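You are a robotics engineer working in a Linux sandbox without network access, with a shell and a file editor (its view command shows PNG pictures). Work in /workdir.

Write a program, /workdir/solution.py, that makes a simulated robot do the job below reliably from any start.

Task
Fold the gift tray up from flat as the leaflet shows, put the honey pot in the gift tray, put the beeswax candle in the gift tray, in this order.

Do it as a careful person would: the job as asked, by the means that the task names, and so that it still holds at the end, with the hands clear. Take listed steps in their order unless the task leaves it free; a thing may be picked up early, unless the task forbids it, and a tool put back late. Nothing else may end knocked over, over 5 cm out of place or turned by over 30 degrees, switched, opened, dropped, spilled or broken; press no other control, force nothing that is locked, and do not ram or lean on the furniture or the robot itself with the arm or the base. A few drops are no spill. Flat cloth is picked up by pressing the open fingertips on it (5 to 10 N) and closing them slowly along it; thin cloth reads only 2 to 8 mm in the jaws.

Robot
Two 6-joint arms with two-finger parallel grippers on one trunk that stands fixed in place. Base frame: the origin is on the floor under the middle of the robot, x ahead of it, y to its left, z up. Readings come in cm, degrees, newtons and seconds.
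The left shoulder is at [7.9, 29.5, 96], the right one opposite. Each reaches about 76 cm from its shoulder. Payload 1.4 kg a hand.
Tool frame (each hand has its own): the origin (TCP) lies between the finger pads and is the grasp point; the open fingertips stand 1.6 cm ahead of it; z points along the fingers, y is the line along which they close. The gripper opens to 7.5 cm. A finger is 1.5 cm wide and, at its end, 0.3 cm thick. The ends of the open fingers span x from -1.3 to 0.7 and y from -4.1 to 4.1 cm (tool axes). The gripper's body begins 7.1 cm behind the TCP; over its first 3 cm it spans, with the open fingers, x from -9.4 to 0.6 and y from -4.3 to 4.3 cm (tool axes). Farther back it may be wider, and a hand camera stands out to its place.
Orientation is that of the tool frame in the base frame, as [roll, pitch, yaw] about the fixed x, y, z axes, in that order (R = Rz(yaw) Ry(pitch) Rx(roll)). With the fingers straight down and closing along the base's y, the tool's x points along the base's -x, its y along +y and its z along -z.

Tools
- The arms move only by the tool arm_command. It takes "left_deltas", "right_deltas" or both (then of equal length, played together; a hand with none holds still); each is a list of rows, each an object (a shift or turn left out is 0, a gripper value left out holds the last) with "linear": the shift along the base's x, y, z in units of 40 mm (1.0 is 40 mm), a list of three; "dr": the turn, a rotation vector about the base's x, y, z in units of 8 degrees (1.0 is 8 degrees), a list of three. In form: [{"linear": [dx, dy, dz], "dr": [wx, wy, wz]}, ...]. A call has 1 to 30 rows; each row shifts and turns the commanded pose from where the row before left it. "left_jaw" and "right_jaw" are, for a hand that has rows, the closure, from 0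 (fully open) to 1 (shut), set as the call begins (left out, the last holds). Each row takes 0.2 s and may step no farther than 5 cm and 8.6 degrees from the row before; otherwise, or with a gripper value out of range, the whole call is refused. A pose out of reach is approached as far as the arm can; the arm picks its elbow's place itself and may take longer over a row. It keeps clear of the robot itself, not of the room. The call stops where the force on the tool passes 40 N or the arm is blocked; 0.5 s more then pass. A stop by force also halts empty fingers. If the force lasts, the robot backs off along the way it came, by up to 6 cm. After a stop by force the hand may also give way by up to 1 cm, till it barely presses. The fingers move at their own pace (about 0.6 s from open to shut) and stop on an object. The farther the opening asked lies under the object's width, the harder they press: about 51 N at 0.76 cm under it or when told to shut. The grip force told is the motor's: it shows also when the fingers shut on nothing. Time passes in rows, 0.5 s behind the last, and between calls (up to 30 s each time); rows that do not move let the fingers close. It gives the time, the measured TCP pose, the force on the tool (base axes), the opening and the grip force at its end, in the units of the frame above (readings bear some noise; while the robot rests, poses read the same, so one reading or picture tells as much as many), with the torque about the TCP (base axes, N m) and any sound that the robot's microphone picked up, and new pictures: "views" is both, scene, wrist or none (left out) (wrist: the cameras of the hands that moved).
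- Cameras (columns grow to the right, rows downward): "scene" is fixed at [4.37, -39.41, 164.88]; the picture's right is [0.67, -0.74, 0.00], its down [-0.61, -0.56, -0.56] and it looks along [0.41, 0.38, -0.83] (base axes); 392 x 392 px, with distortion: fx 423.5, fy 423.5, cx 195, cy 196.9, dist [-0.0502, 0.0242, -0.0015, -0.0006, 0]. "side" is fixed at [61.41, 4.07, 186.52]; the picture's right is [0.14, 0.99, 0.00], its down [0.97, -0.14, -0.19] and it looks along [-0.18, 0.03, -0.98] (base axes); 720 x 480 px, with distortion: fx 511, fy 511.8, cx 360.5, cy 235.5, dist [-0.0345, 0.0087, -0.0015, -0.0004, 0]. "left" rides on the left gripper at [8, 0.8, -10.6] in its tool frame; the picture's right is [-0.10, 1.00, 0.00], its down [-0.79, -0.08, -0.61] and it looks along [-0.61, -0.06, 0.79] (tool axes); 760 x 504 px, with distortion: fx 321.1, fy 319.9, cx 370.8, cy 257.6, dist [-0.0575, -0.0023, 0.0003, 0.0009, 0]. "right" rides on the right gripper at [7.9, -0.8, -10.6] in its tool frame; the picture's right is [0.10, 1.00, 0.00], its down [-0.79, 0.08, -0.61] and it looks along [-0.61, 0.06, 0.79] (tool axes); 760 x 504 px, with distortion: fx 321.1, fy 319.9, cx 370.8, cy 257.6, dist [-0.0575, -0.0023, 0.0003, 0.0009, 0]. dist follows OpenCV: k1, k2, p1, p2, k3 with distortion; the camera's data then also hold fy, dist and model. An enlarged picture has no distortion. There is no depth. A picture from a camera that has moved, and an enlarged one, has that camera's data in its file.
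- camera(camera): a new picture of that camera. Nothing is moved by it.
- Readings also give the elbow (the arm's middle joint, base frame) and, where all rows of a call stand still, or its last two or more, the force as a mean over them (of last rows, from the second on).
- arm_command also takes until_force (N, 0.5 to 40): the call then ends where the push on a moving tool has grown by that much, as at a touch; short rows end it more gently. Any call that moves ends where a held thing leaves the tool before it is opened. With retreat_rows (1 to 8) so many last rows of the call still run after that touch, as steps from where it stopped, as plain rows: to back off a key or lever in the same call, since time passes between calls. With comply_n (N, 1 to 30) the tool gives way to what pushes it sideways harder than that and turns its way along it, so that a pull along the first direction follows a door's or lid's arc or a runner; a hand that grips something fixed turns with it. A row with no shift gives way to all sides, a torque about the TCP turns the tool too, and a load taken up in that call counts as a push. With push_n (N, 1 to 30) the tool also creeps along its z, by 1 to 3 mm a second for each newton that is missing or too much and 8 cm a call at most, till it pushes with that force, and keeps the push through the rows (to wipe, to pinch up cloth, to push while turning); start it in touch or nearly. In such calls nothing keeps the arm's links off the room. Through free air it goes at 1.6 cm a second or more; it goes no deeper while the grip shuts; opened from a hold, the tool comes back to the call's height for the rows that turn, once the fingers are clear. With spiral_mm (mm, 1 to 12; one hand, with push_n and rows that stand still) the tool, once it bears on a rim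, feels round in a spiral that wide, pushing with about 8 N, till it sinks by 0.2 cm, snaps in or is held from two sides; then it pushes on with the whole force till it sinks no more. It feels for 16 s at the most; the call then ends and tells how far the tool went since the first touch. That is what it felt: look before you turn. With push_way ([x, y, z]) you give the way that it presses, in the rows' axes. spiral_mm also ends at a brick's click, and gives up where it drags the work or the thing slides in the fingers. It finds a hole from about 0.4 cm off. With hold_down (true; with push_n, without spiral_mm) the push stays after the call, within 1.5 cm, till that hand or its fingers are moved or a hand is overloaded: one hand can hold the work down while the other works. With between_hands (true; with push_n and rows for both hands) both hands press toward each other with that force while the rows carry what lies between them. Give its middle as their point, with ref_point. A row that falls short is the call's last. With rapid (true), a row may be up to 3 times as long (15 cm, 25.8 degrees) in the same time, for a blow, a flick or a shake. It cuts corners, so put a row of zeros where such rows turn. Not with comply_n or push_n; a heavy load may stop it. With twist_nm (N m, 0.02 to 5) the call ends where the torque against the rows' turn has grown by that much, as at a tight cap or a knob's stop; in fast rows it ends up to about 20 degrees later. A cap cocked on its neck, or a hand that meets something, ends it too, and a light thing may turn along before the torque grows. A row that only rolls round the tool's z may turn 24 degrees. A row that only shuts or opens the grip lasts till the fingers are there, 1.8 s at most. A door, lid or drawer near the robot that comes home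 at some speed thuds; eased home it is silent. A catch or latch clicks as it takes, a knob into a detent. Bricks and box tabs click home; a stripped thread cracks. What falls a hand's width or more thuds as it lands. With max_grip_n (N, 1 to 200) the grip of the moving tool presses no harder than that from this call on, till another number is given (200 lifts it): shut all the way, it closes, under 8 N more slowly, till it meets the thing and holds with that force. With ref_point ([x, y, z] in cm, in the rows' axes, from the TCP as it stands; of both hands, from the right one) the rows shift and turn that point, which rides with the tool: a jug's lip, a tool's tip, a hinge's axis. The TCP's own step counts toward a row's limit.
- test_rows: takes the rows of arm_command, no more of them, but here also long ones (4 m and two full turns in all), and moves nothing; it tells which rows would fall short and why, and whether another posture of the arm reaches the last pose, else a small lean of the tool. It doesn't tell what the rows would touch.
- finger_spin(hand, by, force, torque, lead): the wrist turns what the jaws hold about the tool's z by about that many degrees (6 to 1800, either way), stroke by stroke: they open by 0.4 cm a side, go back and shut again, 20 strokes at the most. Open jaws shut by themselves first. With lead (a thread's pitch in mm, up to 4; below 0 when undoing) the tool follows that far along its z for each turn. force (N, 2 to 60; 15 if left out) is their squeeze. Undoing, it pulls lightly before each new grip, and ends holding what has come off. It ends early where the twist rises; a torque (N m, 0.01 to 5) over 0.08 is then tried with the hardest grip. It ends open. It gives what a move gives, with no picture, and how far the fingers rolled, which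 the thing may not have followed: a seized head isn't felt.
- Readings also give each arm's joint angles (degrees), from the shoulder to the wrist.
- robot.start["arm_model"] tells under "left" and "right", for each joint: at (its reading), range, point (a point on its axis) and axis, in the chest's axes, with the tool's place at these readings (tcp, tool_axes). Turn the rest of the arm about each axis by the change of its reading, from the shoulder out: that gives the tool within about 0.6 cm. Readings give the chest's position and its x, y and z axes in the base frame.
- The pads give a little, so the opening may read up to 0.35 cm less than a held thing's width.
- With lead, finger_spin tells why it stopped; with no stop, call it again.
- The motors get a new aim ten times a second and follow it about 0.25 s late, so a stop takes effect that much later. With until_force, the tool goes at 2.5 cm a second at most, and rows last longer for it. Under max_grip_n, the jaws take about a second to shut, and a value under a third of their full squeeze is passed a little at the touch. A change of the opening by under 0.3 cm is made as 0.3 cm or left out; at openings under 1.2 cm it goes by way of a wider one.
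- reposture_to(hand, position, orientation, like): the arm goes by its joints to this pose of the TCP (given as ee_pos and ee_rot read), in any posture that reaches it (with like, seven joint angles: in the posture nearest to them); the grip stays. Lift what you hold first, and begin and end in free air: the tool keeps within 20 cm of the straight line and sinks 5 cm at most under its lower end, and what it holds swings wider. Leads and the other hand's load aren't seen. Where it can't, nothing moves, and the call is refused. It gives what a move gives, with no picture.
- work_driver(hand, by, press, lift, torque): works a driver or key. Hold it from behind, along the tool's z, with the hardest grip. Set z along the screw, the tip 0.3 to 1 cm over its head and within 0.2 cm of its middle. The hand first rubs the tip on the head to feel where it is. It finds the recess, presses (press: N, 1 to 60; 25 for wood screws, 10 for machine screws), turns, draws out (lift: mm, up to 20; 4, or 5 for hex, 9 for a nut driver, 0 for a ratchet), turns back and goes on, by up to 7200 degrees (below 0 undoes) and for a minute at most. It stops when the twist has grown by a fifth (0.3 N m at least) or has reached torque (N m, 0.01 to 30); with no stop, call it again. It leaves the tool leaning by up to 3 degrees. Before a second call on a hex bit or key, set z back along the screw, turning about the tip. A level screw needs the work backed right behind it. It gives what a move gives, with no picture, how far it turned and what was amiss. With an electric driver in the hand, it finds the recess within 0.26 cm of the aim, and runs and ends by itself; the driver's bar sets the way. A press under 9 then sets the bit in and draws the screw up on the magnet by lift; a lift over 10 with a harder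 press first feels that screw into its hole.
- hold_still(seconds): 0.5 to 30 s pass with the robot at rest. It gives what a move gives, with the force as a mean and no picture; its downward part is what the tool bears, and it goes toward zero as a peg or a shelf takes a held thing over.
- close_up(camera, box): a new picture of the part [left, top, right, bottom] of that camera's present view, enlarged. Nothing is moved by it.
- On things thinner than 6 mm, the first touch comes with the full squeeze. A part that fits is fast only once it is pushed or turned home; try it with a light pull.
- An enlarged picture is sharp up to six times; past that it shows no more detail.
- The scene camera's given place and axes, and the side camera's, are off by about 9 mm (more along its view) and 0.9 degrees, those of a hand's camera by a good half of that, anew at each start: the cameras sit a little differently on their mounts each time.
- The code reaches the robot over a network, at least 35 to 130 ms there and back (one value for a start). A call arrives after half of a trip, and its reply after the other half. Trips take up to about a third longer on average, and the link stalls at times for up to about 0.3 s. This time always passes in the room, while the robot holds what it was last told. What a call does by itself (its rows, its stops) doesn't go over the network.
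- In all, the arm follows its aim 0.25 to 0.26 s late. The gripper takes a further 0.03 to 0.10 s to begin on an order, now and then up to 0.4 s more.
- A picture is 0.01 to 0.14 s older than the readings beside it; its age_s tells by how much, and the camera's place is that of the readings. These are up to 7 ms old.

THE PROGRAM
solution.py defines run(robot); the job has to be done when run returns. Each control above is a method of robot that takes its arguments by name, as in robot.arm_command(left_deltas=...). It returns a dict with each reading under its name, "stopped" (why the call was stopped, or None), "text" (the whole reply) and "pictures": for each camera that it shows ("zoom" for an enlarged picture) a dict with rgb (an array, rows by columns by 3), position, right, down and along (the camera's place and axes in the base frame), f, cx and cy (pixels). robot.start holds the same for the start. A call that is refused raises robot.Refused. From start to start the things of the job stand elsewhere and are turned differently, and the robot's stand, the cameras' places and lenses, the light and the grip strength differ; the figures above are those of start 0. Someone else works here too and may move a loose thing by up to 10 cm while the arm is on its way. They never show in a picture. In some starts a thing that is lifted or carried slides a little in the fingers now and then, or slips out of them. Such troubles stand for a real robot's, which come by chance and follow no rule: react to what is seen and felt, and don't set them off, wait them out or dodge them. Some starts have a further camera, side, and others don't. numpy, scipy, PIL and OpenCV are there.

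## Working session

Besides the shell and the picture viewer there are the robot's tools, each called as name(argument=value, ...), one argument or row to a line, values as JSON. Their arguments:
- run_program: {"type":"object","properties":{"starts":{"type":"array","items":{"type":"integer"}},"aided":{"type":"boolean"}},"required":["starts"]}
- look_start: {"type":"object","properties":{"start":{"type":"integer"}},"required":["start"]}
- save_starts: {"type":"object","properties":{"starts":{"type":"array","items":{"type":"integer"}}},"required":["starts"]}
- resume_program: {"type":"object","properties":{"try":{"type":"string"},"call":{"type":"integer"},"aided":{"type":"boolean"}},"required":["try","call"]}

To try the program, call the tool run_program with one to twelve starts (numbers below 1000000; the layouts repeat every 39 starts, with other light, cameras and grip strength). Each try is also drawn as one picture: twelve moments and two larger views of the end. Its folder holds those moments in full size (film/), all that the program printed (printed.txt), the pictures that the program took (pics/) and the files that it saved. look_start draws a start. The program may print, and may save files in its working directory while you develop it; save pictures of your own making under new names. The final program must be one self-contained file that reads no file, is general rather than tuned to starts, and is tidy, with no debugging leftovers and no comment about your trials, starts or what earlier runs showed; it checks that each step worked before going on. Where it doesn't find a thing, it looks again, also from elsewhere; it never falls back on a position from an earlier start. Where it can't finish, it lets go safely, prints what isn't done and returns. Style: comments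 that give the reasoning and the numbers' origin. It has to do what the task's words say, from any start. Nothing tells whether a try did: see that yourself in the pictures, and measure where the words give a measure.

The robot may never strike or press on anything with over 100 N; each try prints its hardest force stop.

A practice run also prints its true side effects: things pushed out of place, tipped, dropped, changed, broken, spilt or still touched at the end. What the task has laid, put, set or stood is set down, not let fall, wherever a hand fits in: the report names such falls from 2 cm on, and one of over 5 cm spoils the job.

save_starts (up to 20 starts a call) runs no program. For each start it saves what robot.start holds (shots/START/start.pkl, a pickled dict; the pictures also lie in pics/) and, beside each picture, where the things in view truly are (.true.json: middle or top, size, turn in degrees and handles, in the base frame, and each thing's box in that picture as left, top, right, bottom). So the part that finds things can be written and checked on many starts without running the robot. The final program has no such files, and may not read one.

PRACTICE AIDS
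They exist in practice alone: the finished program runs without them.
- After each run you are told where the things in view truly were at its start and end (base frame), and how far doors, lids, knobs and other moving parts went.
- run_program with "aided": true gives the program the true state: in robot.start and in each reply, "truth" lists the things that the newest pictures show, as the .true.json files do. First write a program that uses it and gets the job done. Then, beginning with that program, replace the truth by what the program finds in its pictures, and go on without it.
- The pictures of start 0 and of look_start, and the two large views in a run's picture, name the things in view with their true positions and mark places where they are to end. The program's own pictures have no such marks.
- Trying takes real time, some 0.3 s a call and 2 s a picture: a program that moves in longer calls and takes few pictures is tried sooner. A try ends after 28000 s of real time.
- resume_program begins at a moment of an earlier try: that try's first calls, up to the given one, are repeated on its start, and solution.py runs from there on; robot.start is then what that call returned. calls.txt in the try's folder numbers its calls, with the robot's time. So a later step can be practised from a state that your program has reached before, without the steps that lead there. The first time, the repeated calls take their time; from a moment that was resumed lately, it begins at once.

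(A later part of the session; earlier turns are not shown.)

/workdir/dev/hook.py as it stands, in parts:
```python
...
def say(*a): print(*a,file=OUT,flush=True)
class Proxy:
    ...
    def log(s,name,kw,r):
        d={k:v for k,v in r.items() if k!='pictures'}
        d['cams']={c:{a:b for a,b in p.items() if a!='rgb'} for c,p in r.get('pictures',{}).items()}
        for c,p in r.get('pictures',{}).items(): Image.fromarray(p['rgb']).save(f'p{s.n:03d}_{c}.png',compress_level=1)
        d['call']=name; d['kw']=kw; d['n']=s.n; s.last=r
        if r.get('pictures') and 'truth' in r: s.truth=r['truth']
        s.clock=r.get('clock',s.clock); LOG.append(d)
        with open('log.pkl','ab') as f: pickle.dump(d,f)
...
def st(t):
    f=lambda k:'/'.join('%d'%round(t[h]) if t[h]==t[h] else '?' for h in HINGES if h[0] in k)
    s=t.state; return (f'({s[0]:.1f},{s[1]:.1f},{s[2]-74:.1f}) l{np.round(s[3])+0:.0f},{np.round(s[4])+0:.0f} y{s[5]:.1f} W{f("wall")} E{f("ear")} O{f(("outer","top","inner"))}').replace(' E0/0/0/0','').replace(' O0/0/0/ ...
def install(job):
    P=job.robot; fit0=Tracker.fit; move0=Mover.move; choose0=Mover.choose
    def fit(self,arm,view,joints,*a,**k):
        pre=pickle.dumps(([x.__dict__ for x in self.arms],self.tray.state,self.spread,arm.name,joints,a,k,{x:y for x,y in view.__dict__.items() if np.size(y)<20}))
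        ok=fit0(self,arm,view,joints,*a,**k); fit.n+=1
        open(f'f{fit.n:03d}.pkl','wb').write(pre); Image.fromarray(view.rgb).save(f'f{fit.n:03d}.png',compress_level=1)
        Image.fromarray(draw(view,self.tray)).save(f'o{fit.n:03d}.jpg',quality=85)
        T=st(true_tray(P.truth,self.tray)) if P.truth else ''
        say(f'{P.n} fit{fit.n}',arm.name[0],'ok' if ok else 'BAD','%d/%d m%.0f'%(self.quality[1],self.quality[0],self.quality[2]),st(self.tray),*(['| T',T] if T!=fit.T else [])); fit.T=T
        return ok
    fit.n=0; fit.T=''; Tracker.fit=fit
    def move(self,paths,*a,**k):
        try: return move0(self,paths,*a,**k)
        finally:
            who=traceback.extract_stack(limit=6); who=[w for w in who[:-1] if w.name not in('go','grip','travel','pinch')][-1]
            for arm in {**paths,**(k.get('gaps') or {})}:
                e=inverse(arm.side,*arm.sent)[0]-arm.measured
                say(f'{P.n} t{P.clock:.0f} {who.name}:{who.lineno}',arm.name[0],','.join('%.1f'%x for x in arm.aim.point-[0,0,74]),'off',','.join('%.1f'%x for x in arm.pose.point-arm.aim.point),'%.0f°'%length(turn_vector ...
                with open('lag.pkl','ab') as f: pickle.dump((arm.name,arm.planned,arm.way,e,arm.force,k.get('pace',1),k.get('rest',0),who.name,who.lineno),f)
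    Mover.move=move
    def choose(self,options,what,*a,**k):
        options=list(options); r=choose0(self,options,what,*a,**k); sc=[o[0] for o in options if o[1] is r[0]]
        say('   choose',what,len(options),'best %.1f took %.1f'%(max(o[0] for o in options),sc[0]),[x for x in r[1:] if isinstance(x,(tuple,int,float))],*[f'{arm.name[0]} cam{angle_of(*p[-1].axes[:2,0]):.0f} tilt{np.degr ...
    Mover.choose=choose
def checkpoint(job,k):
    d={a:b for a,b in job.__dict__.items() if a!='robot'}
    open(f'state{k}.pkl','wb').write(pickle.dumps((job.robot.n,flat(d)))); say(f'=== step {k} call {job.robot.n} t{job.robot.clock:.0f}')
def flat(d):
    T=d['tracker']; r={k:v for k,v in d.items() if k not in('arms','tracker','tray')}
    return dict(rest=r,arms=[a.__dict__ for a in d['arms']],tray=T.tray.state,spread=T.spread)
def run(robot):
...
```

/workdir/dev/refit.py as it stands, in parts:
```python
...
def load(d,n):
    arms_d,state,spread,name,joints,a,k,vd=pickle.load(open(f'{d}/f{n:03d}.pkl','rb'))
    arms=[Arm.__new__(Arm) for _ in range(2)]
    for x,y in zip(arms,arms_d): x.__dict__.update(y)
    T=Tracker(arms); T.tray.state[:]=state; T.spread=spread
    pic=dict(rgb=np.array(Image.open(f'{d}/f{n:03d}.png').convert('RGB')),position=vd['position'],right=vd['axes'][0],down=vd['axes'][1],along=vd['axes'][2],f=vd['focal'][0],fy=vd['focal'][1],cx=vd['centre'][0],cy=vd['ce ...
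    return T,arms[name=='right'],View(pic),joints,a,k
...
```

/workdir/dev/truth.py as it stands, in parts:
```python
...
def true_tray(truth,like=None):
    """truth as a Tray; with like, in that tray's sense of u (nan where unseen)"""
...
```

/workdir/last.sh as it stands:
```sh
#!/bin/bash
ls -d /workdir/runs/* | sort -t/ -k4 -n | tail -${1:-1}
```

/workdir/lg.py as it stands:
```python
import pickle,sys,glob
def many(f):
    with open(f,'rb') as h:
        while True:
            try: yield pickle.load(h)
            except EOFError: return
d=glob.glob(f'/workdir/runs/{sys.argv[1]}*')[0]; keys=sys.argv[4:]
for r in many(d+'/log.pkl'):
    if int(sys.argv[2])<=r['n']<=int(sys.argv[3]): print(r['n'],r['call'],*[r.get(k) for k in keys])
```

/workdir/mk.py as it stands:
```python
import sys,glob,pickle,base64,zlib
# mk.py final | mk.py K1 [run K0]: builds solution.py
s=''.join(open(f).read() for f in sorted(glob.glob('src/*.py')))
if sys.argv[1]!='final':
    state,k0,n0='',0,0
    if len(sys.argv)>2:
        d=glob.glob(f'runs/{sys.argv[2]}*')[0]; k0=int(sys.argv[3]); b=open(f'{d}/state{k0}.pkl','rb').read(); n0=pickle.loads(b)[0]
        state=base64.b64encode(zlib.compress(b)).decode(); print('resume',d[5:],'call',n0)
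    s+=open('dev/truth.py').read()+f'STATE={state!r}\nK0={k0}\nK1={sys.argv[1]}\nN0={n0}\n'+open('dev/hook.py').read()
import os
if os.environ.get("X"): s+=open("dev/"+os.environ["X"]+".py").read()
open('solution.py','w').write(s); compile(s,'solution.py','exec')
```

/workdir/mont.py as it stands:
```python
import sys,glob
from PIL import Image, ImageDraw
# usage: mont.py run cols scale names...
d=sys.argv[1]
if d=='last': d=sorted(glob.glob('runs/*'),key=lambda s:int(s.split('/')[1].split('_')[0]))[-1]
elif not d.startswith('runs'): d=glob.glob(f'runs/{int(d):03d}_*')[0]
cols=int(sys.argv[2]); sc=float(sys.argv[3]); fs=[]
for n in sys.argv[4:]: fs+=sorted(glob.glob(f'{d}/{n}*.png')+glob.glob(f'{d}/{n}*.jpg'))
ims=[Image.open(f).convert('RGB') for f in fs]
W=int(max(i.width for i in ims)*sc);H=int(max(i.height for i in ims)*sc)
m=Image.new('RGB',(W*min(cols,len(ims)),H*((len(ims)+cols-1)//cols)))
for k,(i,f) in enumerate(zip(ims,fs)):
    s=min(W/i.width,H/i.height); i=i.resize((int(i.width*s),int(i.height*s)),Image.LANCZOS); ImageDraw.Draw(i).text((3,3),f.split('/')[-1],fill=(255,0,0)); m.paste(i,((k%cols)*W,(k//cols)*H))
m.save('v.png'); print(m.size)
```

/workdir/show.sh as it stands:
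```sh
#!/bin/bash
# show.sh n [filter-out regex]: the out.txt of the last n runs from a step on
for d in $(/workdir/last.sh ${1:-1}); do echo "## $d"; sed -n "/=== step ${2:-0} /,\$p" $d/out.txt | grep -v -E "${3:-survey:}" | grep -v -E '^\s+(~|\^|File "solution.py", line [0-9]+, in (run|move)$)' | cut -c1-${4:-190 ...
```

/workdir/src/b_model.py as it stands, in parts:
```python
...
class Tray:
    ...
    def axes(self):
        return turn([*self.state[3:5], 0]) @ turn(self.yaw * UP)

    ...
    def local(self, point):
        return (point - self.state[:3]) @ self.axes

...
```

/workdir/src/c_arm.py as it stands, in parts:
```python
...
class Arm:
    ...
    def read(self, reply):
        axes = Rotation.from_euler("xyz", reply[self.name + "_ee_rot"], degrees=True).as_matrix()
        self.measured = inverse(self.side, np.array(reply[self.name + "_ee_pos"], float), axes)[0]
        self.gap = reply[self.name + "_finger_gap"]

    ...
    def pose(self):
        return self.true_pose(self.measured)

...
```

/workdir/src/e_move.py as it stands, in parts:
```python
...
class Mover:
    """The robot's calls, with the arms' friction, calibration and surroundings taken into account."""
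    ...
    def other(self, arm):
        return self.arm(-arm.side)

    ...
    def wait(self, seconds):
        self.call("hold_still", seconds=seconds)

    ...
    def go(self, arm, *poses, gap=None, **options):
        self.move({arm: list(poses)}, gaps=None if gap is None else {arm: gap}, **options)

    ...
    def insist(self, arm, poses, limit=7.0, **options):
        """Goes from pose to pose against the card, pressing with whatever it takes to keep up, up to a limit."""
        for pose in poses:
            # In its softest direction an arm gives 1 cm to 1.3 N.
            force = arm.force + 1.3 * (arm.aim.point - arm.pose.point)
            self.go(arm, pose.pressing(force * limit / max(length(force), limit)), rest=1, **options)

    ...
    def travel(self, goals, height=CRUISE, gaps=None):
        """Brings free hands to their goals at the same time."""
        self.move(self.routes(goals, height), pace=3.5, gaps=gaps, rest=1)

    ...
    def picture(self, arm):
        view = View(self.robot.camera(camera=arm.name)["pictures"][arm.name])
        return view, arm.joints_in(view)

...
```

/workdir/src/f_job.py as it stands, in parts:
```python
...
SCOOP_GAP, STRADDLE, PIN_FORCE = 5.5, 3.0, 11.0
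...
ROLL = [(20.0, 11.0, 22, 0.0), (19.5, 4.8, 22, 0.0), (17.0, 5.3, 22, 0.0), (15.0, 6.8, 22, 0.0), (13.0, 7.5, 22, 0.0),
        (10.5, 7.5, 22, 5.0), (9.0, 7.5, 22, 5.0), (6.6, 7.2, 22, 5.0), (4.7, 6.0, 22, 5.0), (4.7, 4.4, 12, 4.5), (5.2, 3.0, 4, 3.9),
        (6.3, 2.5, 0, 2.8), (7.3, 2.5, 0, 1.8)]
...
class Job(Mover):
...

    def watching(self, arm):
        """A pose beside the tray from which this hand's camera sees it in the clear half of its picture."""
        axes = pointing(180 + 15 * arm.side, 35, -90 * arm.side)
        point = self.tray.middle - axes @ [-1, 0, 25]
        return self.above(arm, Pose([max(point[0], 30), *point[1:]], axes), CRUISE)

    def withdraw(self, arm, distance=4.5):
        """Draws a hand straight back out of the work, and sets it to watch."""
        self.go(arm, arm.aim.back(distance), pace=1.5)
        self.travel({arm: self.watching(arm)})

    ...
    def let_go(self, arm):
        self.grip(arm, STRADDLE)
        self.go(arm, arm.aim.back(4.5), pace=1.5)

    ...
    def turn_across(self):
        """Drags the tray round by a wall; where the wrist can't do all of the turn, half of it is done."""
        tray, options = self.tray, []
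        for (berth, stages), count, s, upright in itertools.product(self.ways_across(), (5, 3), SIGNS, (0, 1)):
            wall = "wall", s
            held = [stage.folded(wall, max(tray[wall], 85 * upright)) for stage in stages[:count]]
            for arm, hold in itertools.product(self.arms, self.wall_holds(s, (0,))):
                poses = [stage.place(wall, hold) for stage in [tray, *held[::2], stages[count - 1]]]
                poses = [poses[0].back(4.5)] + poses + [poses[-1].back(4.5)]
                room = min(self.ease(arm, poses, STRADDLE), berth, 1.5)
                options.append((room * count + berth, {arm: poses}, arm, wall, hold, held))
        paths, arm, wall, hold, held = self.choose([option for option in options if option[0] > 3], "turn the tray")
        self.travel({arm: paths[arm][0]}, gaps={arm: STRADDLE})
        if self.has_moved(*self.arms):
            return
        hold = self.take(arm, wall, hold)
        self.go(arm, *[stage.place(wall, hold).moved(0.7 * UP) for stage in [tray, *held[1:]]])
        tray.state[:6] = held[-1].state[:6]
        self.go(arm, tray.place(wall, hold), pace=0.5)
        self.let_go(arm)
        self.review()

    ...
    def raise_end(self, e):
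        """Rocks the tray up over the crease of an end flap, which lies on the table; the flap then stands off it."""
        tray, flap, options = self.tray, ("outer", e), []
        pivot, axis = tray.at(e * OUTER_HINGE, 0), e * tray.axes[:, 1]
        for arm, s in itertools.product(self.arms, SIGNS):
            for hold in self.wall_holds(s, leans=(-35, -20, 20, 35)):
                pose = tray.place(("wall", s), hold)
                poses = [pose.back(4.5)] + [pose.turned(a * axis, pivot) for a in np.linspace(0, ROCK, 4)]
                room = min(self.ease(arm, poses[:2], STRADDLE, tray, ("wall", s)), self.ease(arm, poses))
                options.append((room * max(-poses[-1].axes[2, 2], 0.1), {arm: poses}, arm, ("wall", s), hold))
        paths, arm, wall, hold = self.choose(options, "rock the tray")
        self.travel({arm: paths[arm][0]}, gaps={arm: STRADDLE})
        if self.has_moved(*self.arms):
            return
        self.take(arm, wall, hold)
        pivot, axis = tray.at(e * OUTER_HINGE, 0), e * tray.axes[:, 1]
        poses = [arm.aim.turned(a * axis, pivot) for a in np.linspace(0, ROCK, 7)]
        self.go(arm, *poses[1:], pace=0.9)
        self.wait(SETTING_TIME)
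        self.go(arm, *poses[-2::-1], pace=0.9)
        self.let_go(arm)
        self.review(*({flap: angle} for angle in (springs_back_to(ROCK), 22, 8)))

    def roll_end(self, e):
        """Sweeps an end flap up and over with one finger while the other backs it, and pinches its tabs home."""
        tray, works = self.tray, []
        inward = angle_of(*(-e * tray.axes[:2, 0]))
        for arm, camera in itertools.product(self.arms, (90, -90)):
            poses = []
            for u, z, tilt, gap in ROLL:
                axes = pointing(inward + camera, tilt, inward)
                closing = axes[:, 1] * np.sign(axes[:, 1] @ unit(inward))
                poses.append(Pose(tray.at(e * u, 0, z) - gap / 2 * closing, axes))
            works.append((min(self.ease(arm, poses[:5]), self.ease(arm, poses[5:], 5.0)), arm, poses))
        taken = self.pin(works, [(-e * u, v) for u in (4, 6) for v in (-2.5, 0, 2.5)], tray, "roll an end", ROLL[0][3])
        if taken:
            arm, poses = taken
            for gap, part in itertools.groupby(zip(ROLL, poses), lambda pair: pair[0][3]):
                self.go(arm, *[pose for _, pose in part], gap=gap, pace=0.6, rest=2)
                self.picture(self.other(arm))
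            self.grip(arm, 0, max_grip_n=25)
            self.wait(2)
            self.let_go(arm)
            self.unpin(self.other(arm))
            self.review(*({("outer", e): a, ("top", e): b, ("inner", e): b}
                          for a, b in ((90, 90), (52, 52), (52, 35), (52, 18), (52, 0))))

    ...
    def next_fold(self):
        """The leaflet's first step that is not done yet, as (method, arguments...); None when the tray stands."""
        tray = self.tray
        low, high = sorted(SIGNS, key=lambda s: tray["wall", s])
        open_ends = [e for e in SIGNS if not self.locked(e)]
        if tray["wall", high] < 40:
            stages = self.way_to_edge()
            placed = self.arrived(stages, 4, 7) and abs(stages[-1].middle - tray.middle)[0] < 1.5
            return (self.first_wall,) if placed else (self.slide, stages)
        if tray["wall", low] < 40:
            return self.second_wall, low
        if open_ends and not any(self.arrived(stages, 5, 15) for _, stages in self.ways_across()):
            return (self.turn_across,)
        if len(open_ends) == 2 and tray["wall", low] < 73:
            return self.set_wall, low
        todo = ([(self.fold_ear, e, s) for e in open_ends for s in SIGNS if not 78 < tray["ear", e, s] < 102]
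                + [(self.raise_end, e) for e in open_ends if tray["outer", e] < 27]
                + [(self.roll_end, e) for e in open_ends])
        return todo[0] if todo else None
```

```bash
cd /workdir && ./show.sh 1 17 'XXX' 220 | head -40; python3 lg.py 034 323 326 text | cut -c1-400
```

```text
## /workdir/runs/034_start3
=== step 17 call 322 t493
>>> raise_end [-1]
   test right ha (row 4: the arm would meet the other arm; short by 4.2 cm and 23.0 degrees; another postur
   test right ha (row 4: the arm would meet the other arm; short by 2.2 cm and 14.0 degrees; another postur
   test right ha (row 4: the arm would meet the other arm; short by 5.2 cm and 25.0 degrees; another postur
Traceback (most recent call last):
  File "solution.py", line 1360, in raise_end
    paths, arm, wall, hold = self.choose(options, "rock the tray")
  File "solution.py", line 1498, in choose
    options=list(options); r=choose0(self,options,what,*a,**k); sc=[o[0] for o in options if o[1] is r[0]]
  File "solution.py", line 928, in choose
    raise Failed(f"no posture was found to {what}")
<run_path>.Failed: no posture was found to rock the tray

323 test_rows right hand would fall short: row 4, 5, 6, 7 (row 4: the arm would meet the other arm; short by 4.2 cm and 23.0 degrees; another posture of the arm reaches the last pose)
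324 test_rows right hand would fall short: row 4, 5, 6, 7 (row 4: the arm would meet the other arm; short by 2.2 cm and 14.0 degrees; another posture of the arm reaches the last pose)
325 test_rows right hand would fall short: row 4, 5, 6, 7, 8 (row 4: the arm would meet the other arm; short by 5.2 cm and 25.0 degrees; another posture of the arm reaches the last pose)
```

```bash
cd /workdir && python3 - <<'E'
p='src/f_job.py'; s=open(p).read()
s=s.replace('''    def watching(self, arm):''','''    def watching(self, arm, distance=25):''').replace("axes @ [-1, 0, 25]","axes @ [-1, 0, distance]")
s=s.replace('''    def withdraw(self, arm, distance=4.5):''','''    def begin_alone(self, options, what, gap):
        """Brings a hand to the first pose of the best (score, arm, poses, ...), while the other watches from afar."""
        idle = {arm: self.watching(arm, 36) for arm in self.arms}
        paths, *chosen = self.choose([(score, {arm: poses, self.other(arm): [idle[self.other(arm)]] * len(poses)},
                                       arm, poses, *more) for score, arm, poses, *more in options], what)
        self.travel({arm: poses[0] for arm, poses in paths.items()}, gaps={chosen[0]: gap})
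        return chosen

    def withdraw(self, arm, distance=4.5):''')
s=s.replace('''                options.append((room * count + berth, {arm: poses}, arm, wall, hold, held))
        paths, arm, wall, hold, held = self.choose([option for option in options if option[0] > 3], "turn the tray")
        self.travel({arm: paths[arm][0]}, gaps={arm: STRADDLE})
''','''                if room > 0.2:
                    options.append((min(room, 0.8) * count + (room + berth) / 4, arm, poses, wall, hold, held))
        arm, _, wall, hold, held = self.begin_alone(options, "turn the tray", STRADDLE)
''')
s=s.replace('''0.1), {arm: poses}, arm, ("wall", s), hold))
        paths, arm, wall, hold = self.choose(options, "rock the tray")
        self.travel({arm: paths[arm][0]}, gaps={arm: STRADDLE})
''','''0.1), arm, poses, ("wall", s), hold))
        arm, _, wall, hold = self.begin_alone(options, "rock the tray", STRADDLE)
''')
s=s.replace('''            for gap, part in itertools.groupby(zip(ROLL, poses), lambda pair: pair[0][3]):
                self.go(arm, *[pose for _, pose in part], gap=gap, pace=0.6, rest=2)
                self.picture(self.other(arm))
''','''            for (*_, gap), pose in zip(ROLL[1:], poses[1:]):
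                self.insist(arm, [pose], 4.0, gap=gap, pace=0.6)
                self.peek(arm)
''').replace('''            self.wait(2)
            self.let_go(arm)''','''            self.wait(2)
            self.peek(arm)
            self.let_go(arm)''')
s=s.replace('tray["wall", low] < 73','tray["wall", low] < 71')
open(p,'w').write(s)
p='dev/hook.py'; s=open(p).read()
s=s.replace("    Mover.choose=choose\n","""    Mover.choose=choose
    def peek(self,arm):
        self.robot.camera(camera=self.other(arm).name)
        ends=[self.tray.local(arm.pose.point+k*arm.gap/2*arm.pose.axes[:,1]) for k in (1,-1)]
        say('   peek',P.n,'tips',*['%.1f,%.1f,%.1f'%tuple(x) for x in sorted(ends,key=lambda x:abs(x[0]))],st(true_tray(P.truth,self.tray)).replace('nan','?') if P.truth else '')
    Mover.peek=peek
""")
open(p,'w').write(s)
E
python3 mk.py 19 034_start3 17
```

```text
resume 034_start3 call 322
```

resume_program(
  try="034_start3",
  call=322,
  aided=true,
)

```text
start 3: the program ran to its end; ended at 562 s after 55 calls; force stops 0; side effects: none; picture: runs/035_start3/film.png
truly, at the start (base frame, cm): gift tray middle [39.7, -2.0, 74.1], turned 68.0 degrees; honey pot middle [46.1, 36.5, 77.2], turned -99.0 degrees; gift tray inside top [39.3, -1.9, 74.3], turned 68.0 degrees; beeswax candle middle [44.3, -27.4, 76.7], turned -88.0 degrees; gift tray right back ear middle [36.1, 11.2, 74.1], turned to -0.0 degrees (shut 90.0, open 0.0); gift tray back wall middle [32.0, 1.0, 74.1], turned to -0.0 degrees (shut 90.0, open 0.0); gift tray right outer wall middle [43.9, 8.7, 74.1], turned to 0.0 degrees (shut 90.0, open 0.0); gift tray right wall top middle [45.0, 11.4, 74.1], turned to -0.0 degrees (shut 90.0, open 0.0); gift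 tray right inner wall middle [46.1, 14.2, 74.1], turned to -0.0 degrees (shut 90.0, open 0.0); gift tray right front ear middle [51.3, 5.1, 74.1], turned to -0.0 degrees (shut 90.0, open 0.0); gift tray left back ear middle [28.0, -9.2, 74.1], turned to 0.0 degrees (shut 90.0, open 0.0); gift tray front wall middle [47.4, -5.1, 74.1], turned to -0.0 degrees (shut 90.0, open 0.0); gift tray left outer wall middle [35.4, -12.7, 74.1], turned to 0.0 degrees (shut 90.0, open 0.0); gift tray left wall top middle [34.3, -15.5, 74.1], turned to -0.0 degrees (shut 90.0, open 0.0); gift tray left front ear middle [43.2, -15.2, 74.1], turned to -0.0 degrees (shut 90.0, open 0.0); gift tray left inner wall middle [33.2, -18.2, 74.1], turned to -0.0 degrees (shut 90.0, open 0.0)
truly, at the end (base frame, cm): gift tray middle [34.0, -0.3, 74.1], turned 87.0 degrees; honey pot middle [46.1, 36.5, 77.2], turned -99.0 degrees; gift tray inside top [33.6, -0.3, 74.3], turned 87.0 degrees; beeswax candle middle [44.3, -27.4, 76.7], turned -88.0 degrees; gift tray right inner wall middle [34.6, 9.8, 80.7], turned to 66.9 degrees (shut 90.0, open 0.0); gift tray left inner wall middle [33.1, -16.4, 78.7], turned to 1.3 degrees (shut 90.0, open 0.0); gift tray right wall top middle [34.7, 11.8, 78.7], turned to 22.1 degrees (shut 90.0, open 0.0); gift tray left wall top middle [33.2, -14.0, 77.1], turned to 1.2 degrees (shut 90.0, open 0.0); gift tray left back ear middle [29.6, -9.1, 77.2], turned to 76.5 degrees (shut 90.0, open 0.0); gift tray right back ear middle [30.7, 8.6, 77.2], turned to 85.8 degrees (shut 90.0, open 0.0); gift tray left front ear middle [37.3, -9.5, 77.1], turned to 79.6 degrees (shut 90.0, open 0.0); gift tray right outer wall middle [34.6, 10.1, 76.3], turned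 to 53.3 degrees (shut 90.0, open 0.0); gift tray left outer wall middle [33.4, -11.4, 75.5], turned to 31.1 degrees (shut 90.0, open 0.0); gift tray right front ear middle [38.3, 8.1, 77.1], turned to 85.3 degrees (shut 90.0, open 0.0); gift tray back wall middle [27.7, 0.0, 76.7], turned to 76.5 degrees (shut 90.0, open 0.0); gift tray front wall middle [40.2, -0.7, 76.8], turned to 77.4 degrees (shut 90.0, open 0.0)
truly, parts that move: gift tray right back ear turns from 90 (shut) to 0 (open) degrees: -0 at the start, -0 to 111.5 on the way, 85.8 at the end; gift tray back wall turns from 90 (shut) to 0 (open) degrees: -0 at the start, -0 to 80 on the way, 76.5 at the end; gift tray right outer wall turns from 90 (shut) to 0 (open) degrees: 0 at the start, 0 to 94.9 on the way, 53.3 at the end; gift tray right wall top turns from 90 (shut) to 0 (open) degrees: -0 at the start, -0 to 65 on the way, 22.1 at the end; gift tray right inner wall turns from 90 (shut) to 0 (open) degrees: -0 at the start, -0 to 123.5 on the way, 66.9 at the end; gift tray right front ear turns from 90 (shut) to 0 (open) degrees: -0 at the start, -0.9 to 147.4 on the way, 85.3 at the end; gift tray left back ear turns from 90 (shut) to 0 (open) degrees: 0 at the start, -1.2 to 146.5 on the way, 76.5 at the end; gift tray front wall turns from 90 (shut) to 0 (open) degrees: -0 at the start, -0 to 79.9 on the way, 77.4 at the end
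reached the end of step 18
```

```bash
cd /workdir && ./show.sh 1 17 'withdraw|review:|let_go|press:|pin:| fit[0-9]+ ' 170
```

```text
## /workdir/runs/035_start3
=== step 17 call 322 t493
>>> raise_end [-1]
   choose rock the tray 96 best 2.0 took 2.0 [('wall', 1)] r cam-99 tilt46 way71 l cam-167 tilt31 way-86
324 t499 begin_alone:1037 r 28.0,2.0,6.5 off -0.3,-0.0,-0.1 1° gap 3.01
324 t499 begin_alone:1037 l 34.1,20.6,29.6 off -0.2,-0.1,-0.2 1° gap 2.99
327 t501 take:1214 r 28.8,0.4,2.4 off -0.4,-0.1,0.2 0° gap 3.01
328 t502 take:1215 r 28.8,0.4,2.4 off -0.2,0.0,0.2 0° gap 0.2
329 t505 raise_end:1374 r 28.5,-6.9,9.0 off -0.0,-0.6,0.3 2° gap 0.2
331 t513 raise_end:1376 r 28.8,0.4,2.4 off 0.1,0.6,0.2 2° gap 0.2
<<< (35.0,0.2,0.0) y86.8 W75/75 E84/85/85/84 O31/2/2/31/1/1 | T (33.8,-0.2,0.0) y86.0 W76/76 E85/84/84/85 O31/1/1/31/1/1
=== step 18 call 336 t520
>>> roll_end [1]
   test right ha (row 7: the arm would meet the robot's body; short by 5.8 cm and 2.0 degrees; another post
   choose roll an end 297 best 2.1 took 1.7 [] l cam177 tilt0 way0 r cam135 tilt28 way45
345 t534 insist:842 l 35.9,19.8,4.8 off -0.2,0.0,0.0 0° gap 0.0 F [ 0. -0. -0.]
   peek 346 tips 19.5,0.2,4.8 19.5,0.2,4.8 (34.1,-0.2,0.0) y87.0 W76/80 E85/84/84/82 O31/1/1/31/1/1
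347 t536 insist:842 l 35.8,17.3,5.3 off -0.1,1.1,-0.3 2° gap 0.0 F [ 0. -0. -0.]
   peek 348 tips 18.1,0.1,5.1 18.1,0.1,5.1 (34.1,-0.2,0.0) y87.0 W76/80 E85/84/84/82 O32/1/1/31/1/1
349 t537 insist:842 l 35.7,15.3,6.8 off 0.0,0.7,0.2 2° gap 0.0 F [ 0. -2.  0.]
   peek 350 tips 15.7,0.0,7.0 15.7,0.0,7.0 (34.1,-0.2,0.0) y87.0 W76/80 E85/84/84/82 O47/4/3/31/1/1
351 t539 insist:842 l 35.7,13.3,7.5 off -0.1,0.0,0.8 0° gap 0.0 F [ 0. -2.  0.]
   peek 352 tips 13.0,0.1,8.3 13.0,0.1,8.3 (34.1,-0.2,0.0) y87.0 W76/80 E85/84/84/82 O58/9/8/31/1/1
353 t540 insist:842 l 35.7,13.1,6.6 off 0.2,-0.4,0.1 1° gap 4.97 F [ 1. -2. -1.]
   peek 354 tips 10.1,-0.2,7.7 14.7,-0.3,5.7 (34.1,-0.2,0.0) y87.0 W76/80 E86/84/87/82 O80/5/4/31/1/1
355 t542 insist:842 l 35.6,11.6,6.6 off 0.3,-0.4,0.1 2° gap 4.97 F [ 0. -2. -1.]
   peek 356 tips 8.6,-0.3,7.7 13.2,-0.3,5.7 (34.1,-0.2,0.0) y87.0 W76/80 E91/84/91/82 O91/6/4/31/1/1
357 t544 insist:842 l 35.5,9.2,6.3 off 0.3,0.5,0.0 1° gap 4.95 F [-0. -1. -1.]
   peek 358 tips 7.1,-0.2,7.2 11.7,-0.2,5.4 (34.1,-0.2,0.0) y87.0 W76/80 E110/84/122/82 O95/28/11/31/1/1
359 t545 insist:842 l 35.5,7.3,5.1 off 0.0,0.1,0.3 1° gap 4.97 F [-0. -2. -1.]
   peek 360 tips 4.8,-0.0,6.2 9.5,-0.0,4.4 (34.1,-0.2,0.0) y87.0 W76/79 E112/84/124/81 O95/65/12/31/1/1
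361 t547 insist:842 l 35.5,7.2,3.9 off -0.0,-0.6,0.9 2° gap 4.47 F [-0. -2. -2.]
   peek 362 tips 4.2,0.0,5.4 8.5,0.0,4.3 (34.1,-0.2,0.0) y87.0 W76/79 E109/84/121/81 O94/60/35/31/1/1
363 t548 insist:842 l 35.5,7.5,2.9 off -0.0,-0.5,1.8 3° gap 3.87 F [-0. -1. -3.]
   peek 364 tips 4.7,-0.0,4.9 8.5,-0.0,4.5 (34.1,-0.2,0.0) y87.0 W76/79 E109/84/120/81 O94/52/51/31/1/1
365 t549 insist:842 l 35.5,8.0,2.5 off -0.0,-0.6,2.1 3° gap 2.97 F [-0. -1. -4.]
   peek 366 tips 5.6,0.0,4.7 8.5,0.0,4.6 (34.1,-0.2,0.0) y87.0 W76/78 E107/84/110/80 O94/22/93/31/1/1
367 t550 insist:842 l 35.5,8.5,2.5 off 0.1,-0.2,2.0 1° gap 1.96 F [-0.  0. -4.]
   peek 368 tips 7.1,-0.1,4.5 9.0,-0.1,4.5 (34.1,-0.2,0.0) y87.0 W75/77 E90/83/90/80 O90/13/123/31/1/1
369 t552 roll_end:1397 l 35.5,8.5,2.5 off 0.1,-0.1,1.9 1° gap 1.76 F [-0.  0. -4.]
   peek 371 tips 7.4,-0.1,4.5 9.0,-0.1,4.4 (34.1,-0.2,0.0) y87.0 W76/77 E89/83/90/80 O90/29/118/31/1/1
<<< (35.3,0.1,0.0) y87.6 W76/76 E83/80/83/80 O49/43/46/31/2/1 | T (34.0,-0.3,0.0) y87.0 W76/77 E86/76/85/80 O53/22/67/31/1/1
=== step 19 call 377 t562
```

```bash
cd /workdir && python3 mont.py 35 3 0.66 p348 p352 p354 p356 p358 p360 p362 p364 p366 p368 p371
```

```text
(1503, 1328)
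```

View /workdir/v.png

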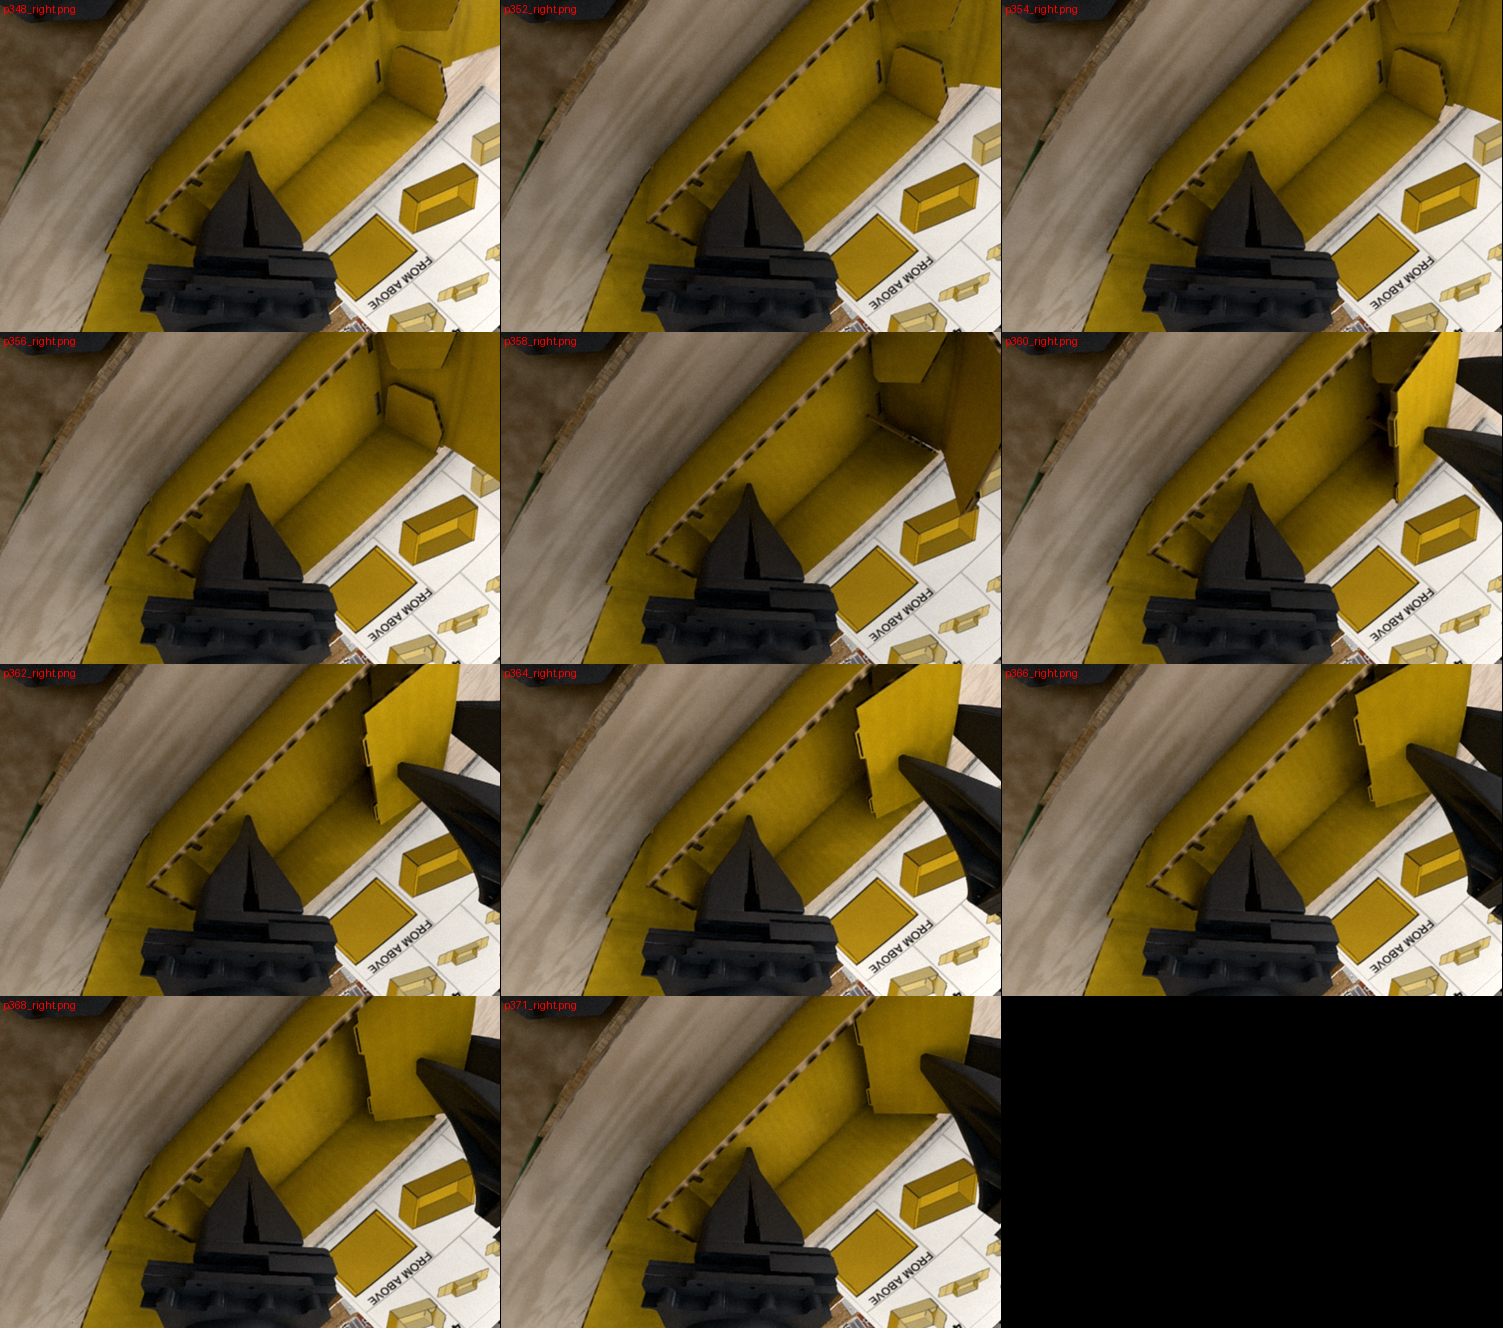

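```bash
cd /workdir && ls runs/035_start3 | grep -v -E '^(f|o|p)[0-9]{3}' ; python3 - <<'E'
import pickle,glob
def many(f):
    with open(f,'rb') as h:
        while True:
            try: yield pickle.load(h)
            except EOFError: return
for d in sorted(glob.glob('runs/*')):
    try: L=list(many(d+'/log.pkl'))
    except Exception as e: continue
    if len(L)==1 and isinstance(L[0],list): L=L[0]
    m={}
    for r in L:
        for t in r.get('truth',[]) or []:
            if 'now' in t:
                k='W' if t['name'].endswith(('back wall','front wall')) else 'E' if 'ear' in t['name'] else 'O' if 'outer' in t['name'] else 'T' if 'top' in t['name'] else 'I'
                m[k]=max(m.get(k,0),t['now']); last=t
    if m and max(m.values())>100: print(d,m)
print(last)
E
```

```text
calls.txt
film
film.png
lag.pkl
log.pkl
out.txt
pics
printed.txt
solution.py
state17.pkl
state18.pkl
state19.pkl
runs/025_start3 {'E': 0.8, 'W': 119.6, 'O': 0.7, 'T': 0.5, 'I': 0}
runs/026_start3 {'E': 1.4, 'W': 119.7, 'O': 1.1, 'T': 0.5, 'I': 0}
runs/027_start3 {'E': 0.9, 'W': 115.3, 'O': 0.9, 'T': 0.5, 'I': 0}
runs/028_start3 {'E': 1.0, 'W': 112.4, 'O': 1.3, 'T': 0.5, 'I': 0}
runs/031_start3 {'W': 122.8, 'E': 0.9, 'O': 1.1, 'T': 0.4, 'I': 0}
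runs/032_start3 {'E': 0.9, 'T': 0.4, 'I': 0, 'O': 0.9, 'W': 137.4}
runs/033_start3 {'E': 147.9, 'T': 0.4, 'I': 0, 'O': 0.2, 'W': 135.4}
runs/034_start3 {'E': 148.1, 'T': 1.8, 'I': 1.4, 'O': 62.7, 'W': 80.0}
runs/035_start3 {'I': 123.5, 'T': 65.0, 'E': 123.5, 'O': 94.9, 'W': 79.9}
{'name': 'gift tray front wall', 'centre': [40.2, -0.7, 76.8], 'moves': 'turns', 'axis': [-0.06, -1.0, 0.0], 'pivot': [39.6, -0.6, 74.1], 'now': 77.4, 'shut_open': [90.0, 0.0]}
```

```bash
cd /workdir && ls runs | head -40; ls runs/010* | head -20; grep -l "wall" runs/0[012]*/printed.txt 2>/dev/null | head; grep -h -o -E "(back|front) wall[^;]{0,60}" runs/0[01]*/printed.txt | head -5; ls dev/e*.py; for i in 9 10 11 12 13; do echo "# e$i"; head -5 dev/e$i.py | cut -c1-200; done
```

```text
003_start1
004_start37
005_start37
006_start37
007_start11
007_start15
007_start20
007_start37
008_start20
008_start37
009_start16
009_start26
009_start33
010_start18
011_start18
012_start18
013_start18
014_start18
015_start18
016_start18
017_start18
017_start33
017_start5
018_start2
019_start23
020_start18
020_start19
020_start2
020_start24
021_start2
021_start24
022_start3
023_start3
024_start3
025_start3
026_start3
027_start3
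028_start3
029_start3
030_start3
calls.txt
film
film.png
log.pkl
out.txt
p000_left.png
p000_right.png
p000_scene.png
p000_side.png
pics
printed.txt
probe.txt
solution.py
runs/003_start1/printed.txt
runs/015_start18/printed.txt
runs/016_start18/printed.txt
front wall', 'centre': [37.4, 5.4, 74.1], 'moves': 'turns', 'axis': [0
back wall', 'centre': [53.3, 0.3, 74.1], 'moves': 'turns', 'axis': [-
dev/e1.py
dev/e10.py
dev/e11.py
dev/e12.py
dev/e13.py
dev/e2.py
dev/e3.py
dev/e4.py
dev/e5.py
dev/e6.py
dev/e7.py
dev/e8.py
dev/e9.py
# e9
def run(robot):
    b=Bot(robot); b.cmd=CMD
    b.call('arm_command',right_deltas=[{}],views='both')
    T=Tray(b); A=Imp(b,'left'); B=Imp(b,'right')
    Rb=ori(-80,30,10); sy=-np.sign(Rb[2,1]); B.tip=np.array([0.3,sy*3.75,1.6])
# e10
def run(robot):
    b=Bot(robot); b.cmd=CMD
    b.call('arm_command',right_deltas=[{}],views='both')
    T=Tray(b); A=Imp(b,'left'); B=Imp(b,'right'); B.tip=np.zeros(3)
    def wall(a,r=2.6,dz=0.0):
# e11
def run(robot):
    b=Bot(robot); b.cmd=CMD
    b.call('arm_command',right_deltas=[{}],views='both')
    T=Tray(b); A=Imp(b,'left'); B=Imp(b,'right'); B.tip=np.zeros(3)
    def wall(a,r=3.6,dz=0.0):
# e12
def run(robot):
    b=Bot(robot)
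    for h in b.cmd: b.cmd[h]=(b.cmd[h][0],DOWN.copy())
    T=Tray(b); rng=np.random.default_rng(1)
    for h,s in (('left',1),('right',-1)):
# e13
def run(robot):
    import re
    b=Bot(robot); h='left'
    p0=np.array([36,12,92.]); b.call('reposture_to',hand='right',position=[30,-40,98],orientation=[180,0,180])
    b.call('reposture_to',hand=h,position=p0.tolist(),orientation=[180,0,180]); first=0
```

```bash
cd /workdir && python3 - <<'E'
from PIL import Image
import glob
fs=sorted(glob.glob('runs/034_start3/p3[0-2]*_right.png'))
print(fs)
E
ls start0 start0/pics; ls shots/0 shots/0/pics; ls *.png *.jpg 2>/dev/null
```

```text
['runs/034_start3/p307_right.png', 'runs/034_start3/p312_right.png', 'runs/034_start3/p322_right.png']
start0:
pics

start0/pics:
000_left.json
000_left.png
000_right.json
000_right.png
000_scene.json
000_scene.png
000_side.json
000_side.png
shots/0:
pics
start.pkl

shots/0/pics:
000_left.json
000_left.png
000_left.true.json
000_right.json
000_right.png
000_right.true.json
000_scene.json
000_scene.png
000_scene.true.json
000_side.json
000_side.png
000_side.true.json
m_scene.png
m_side.png
rect.png
v.png
```

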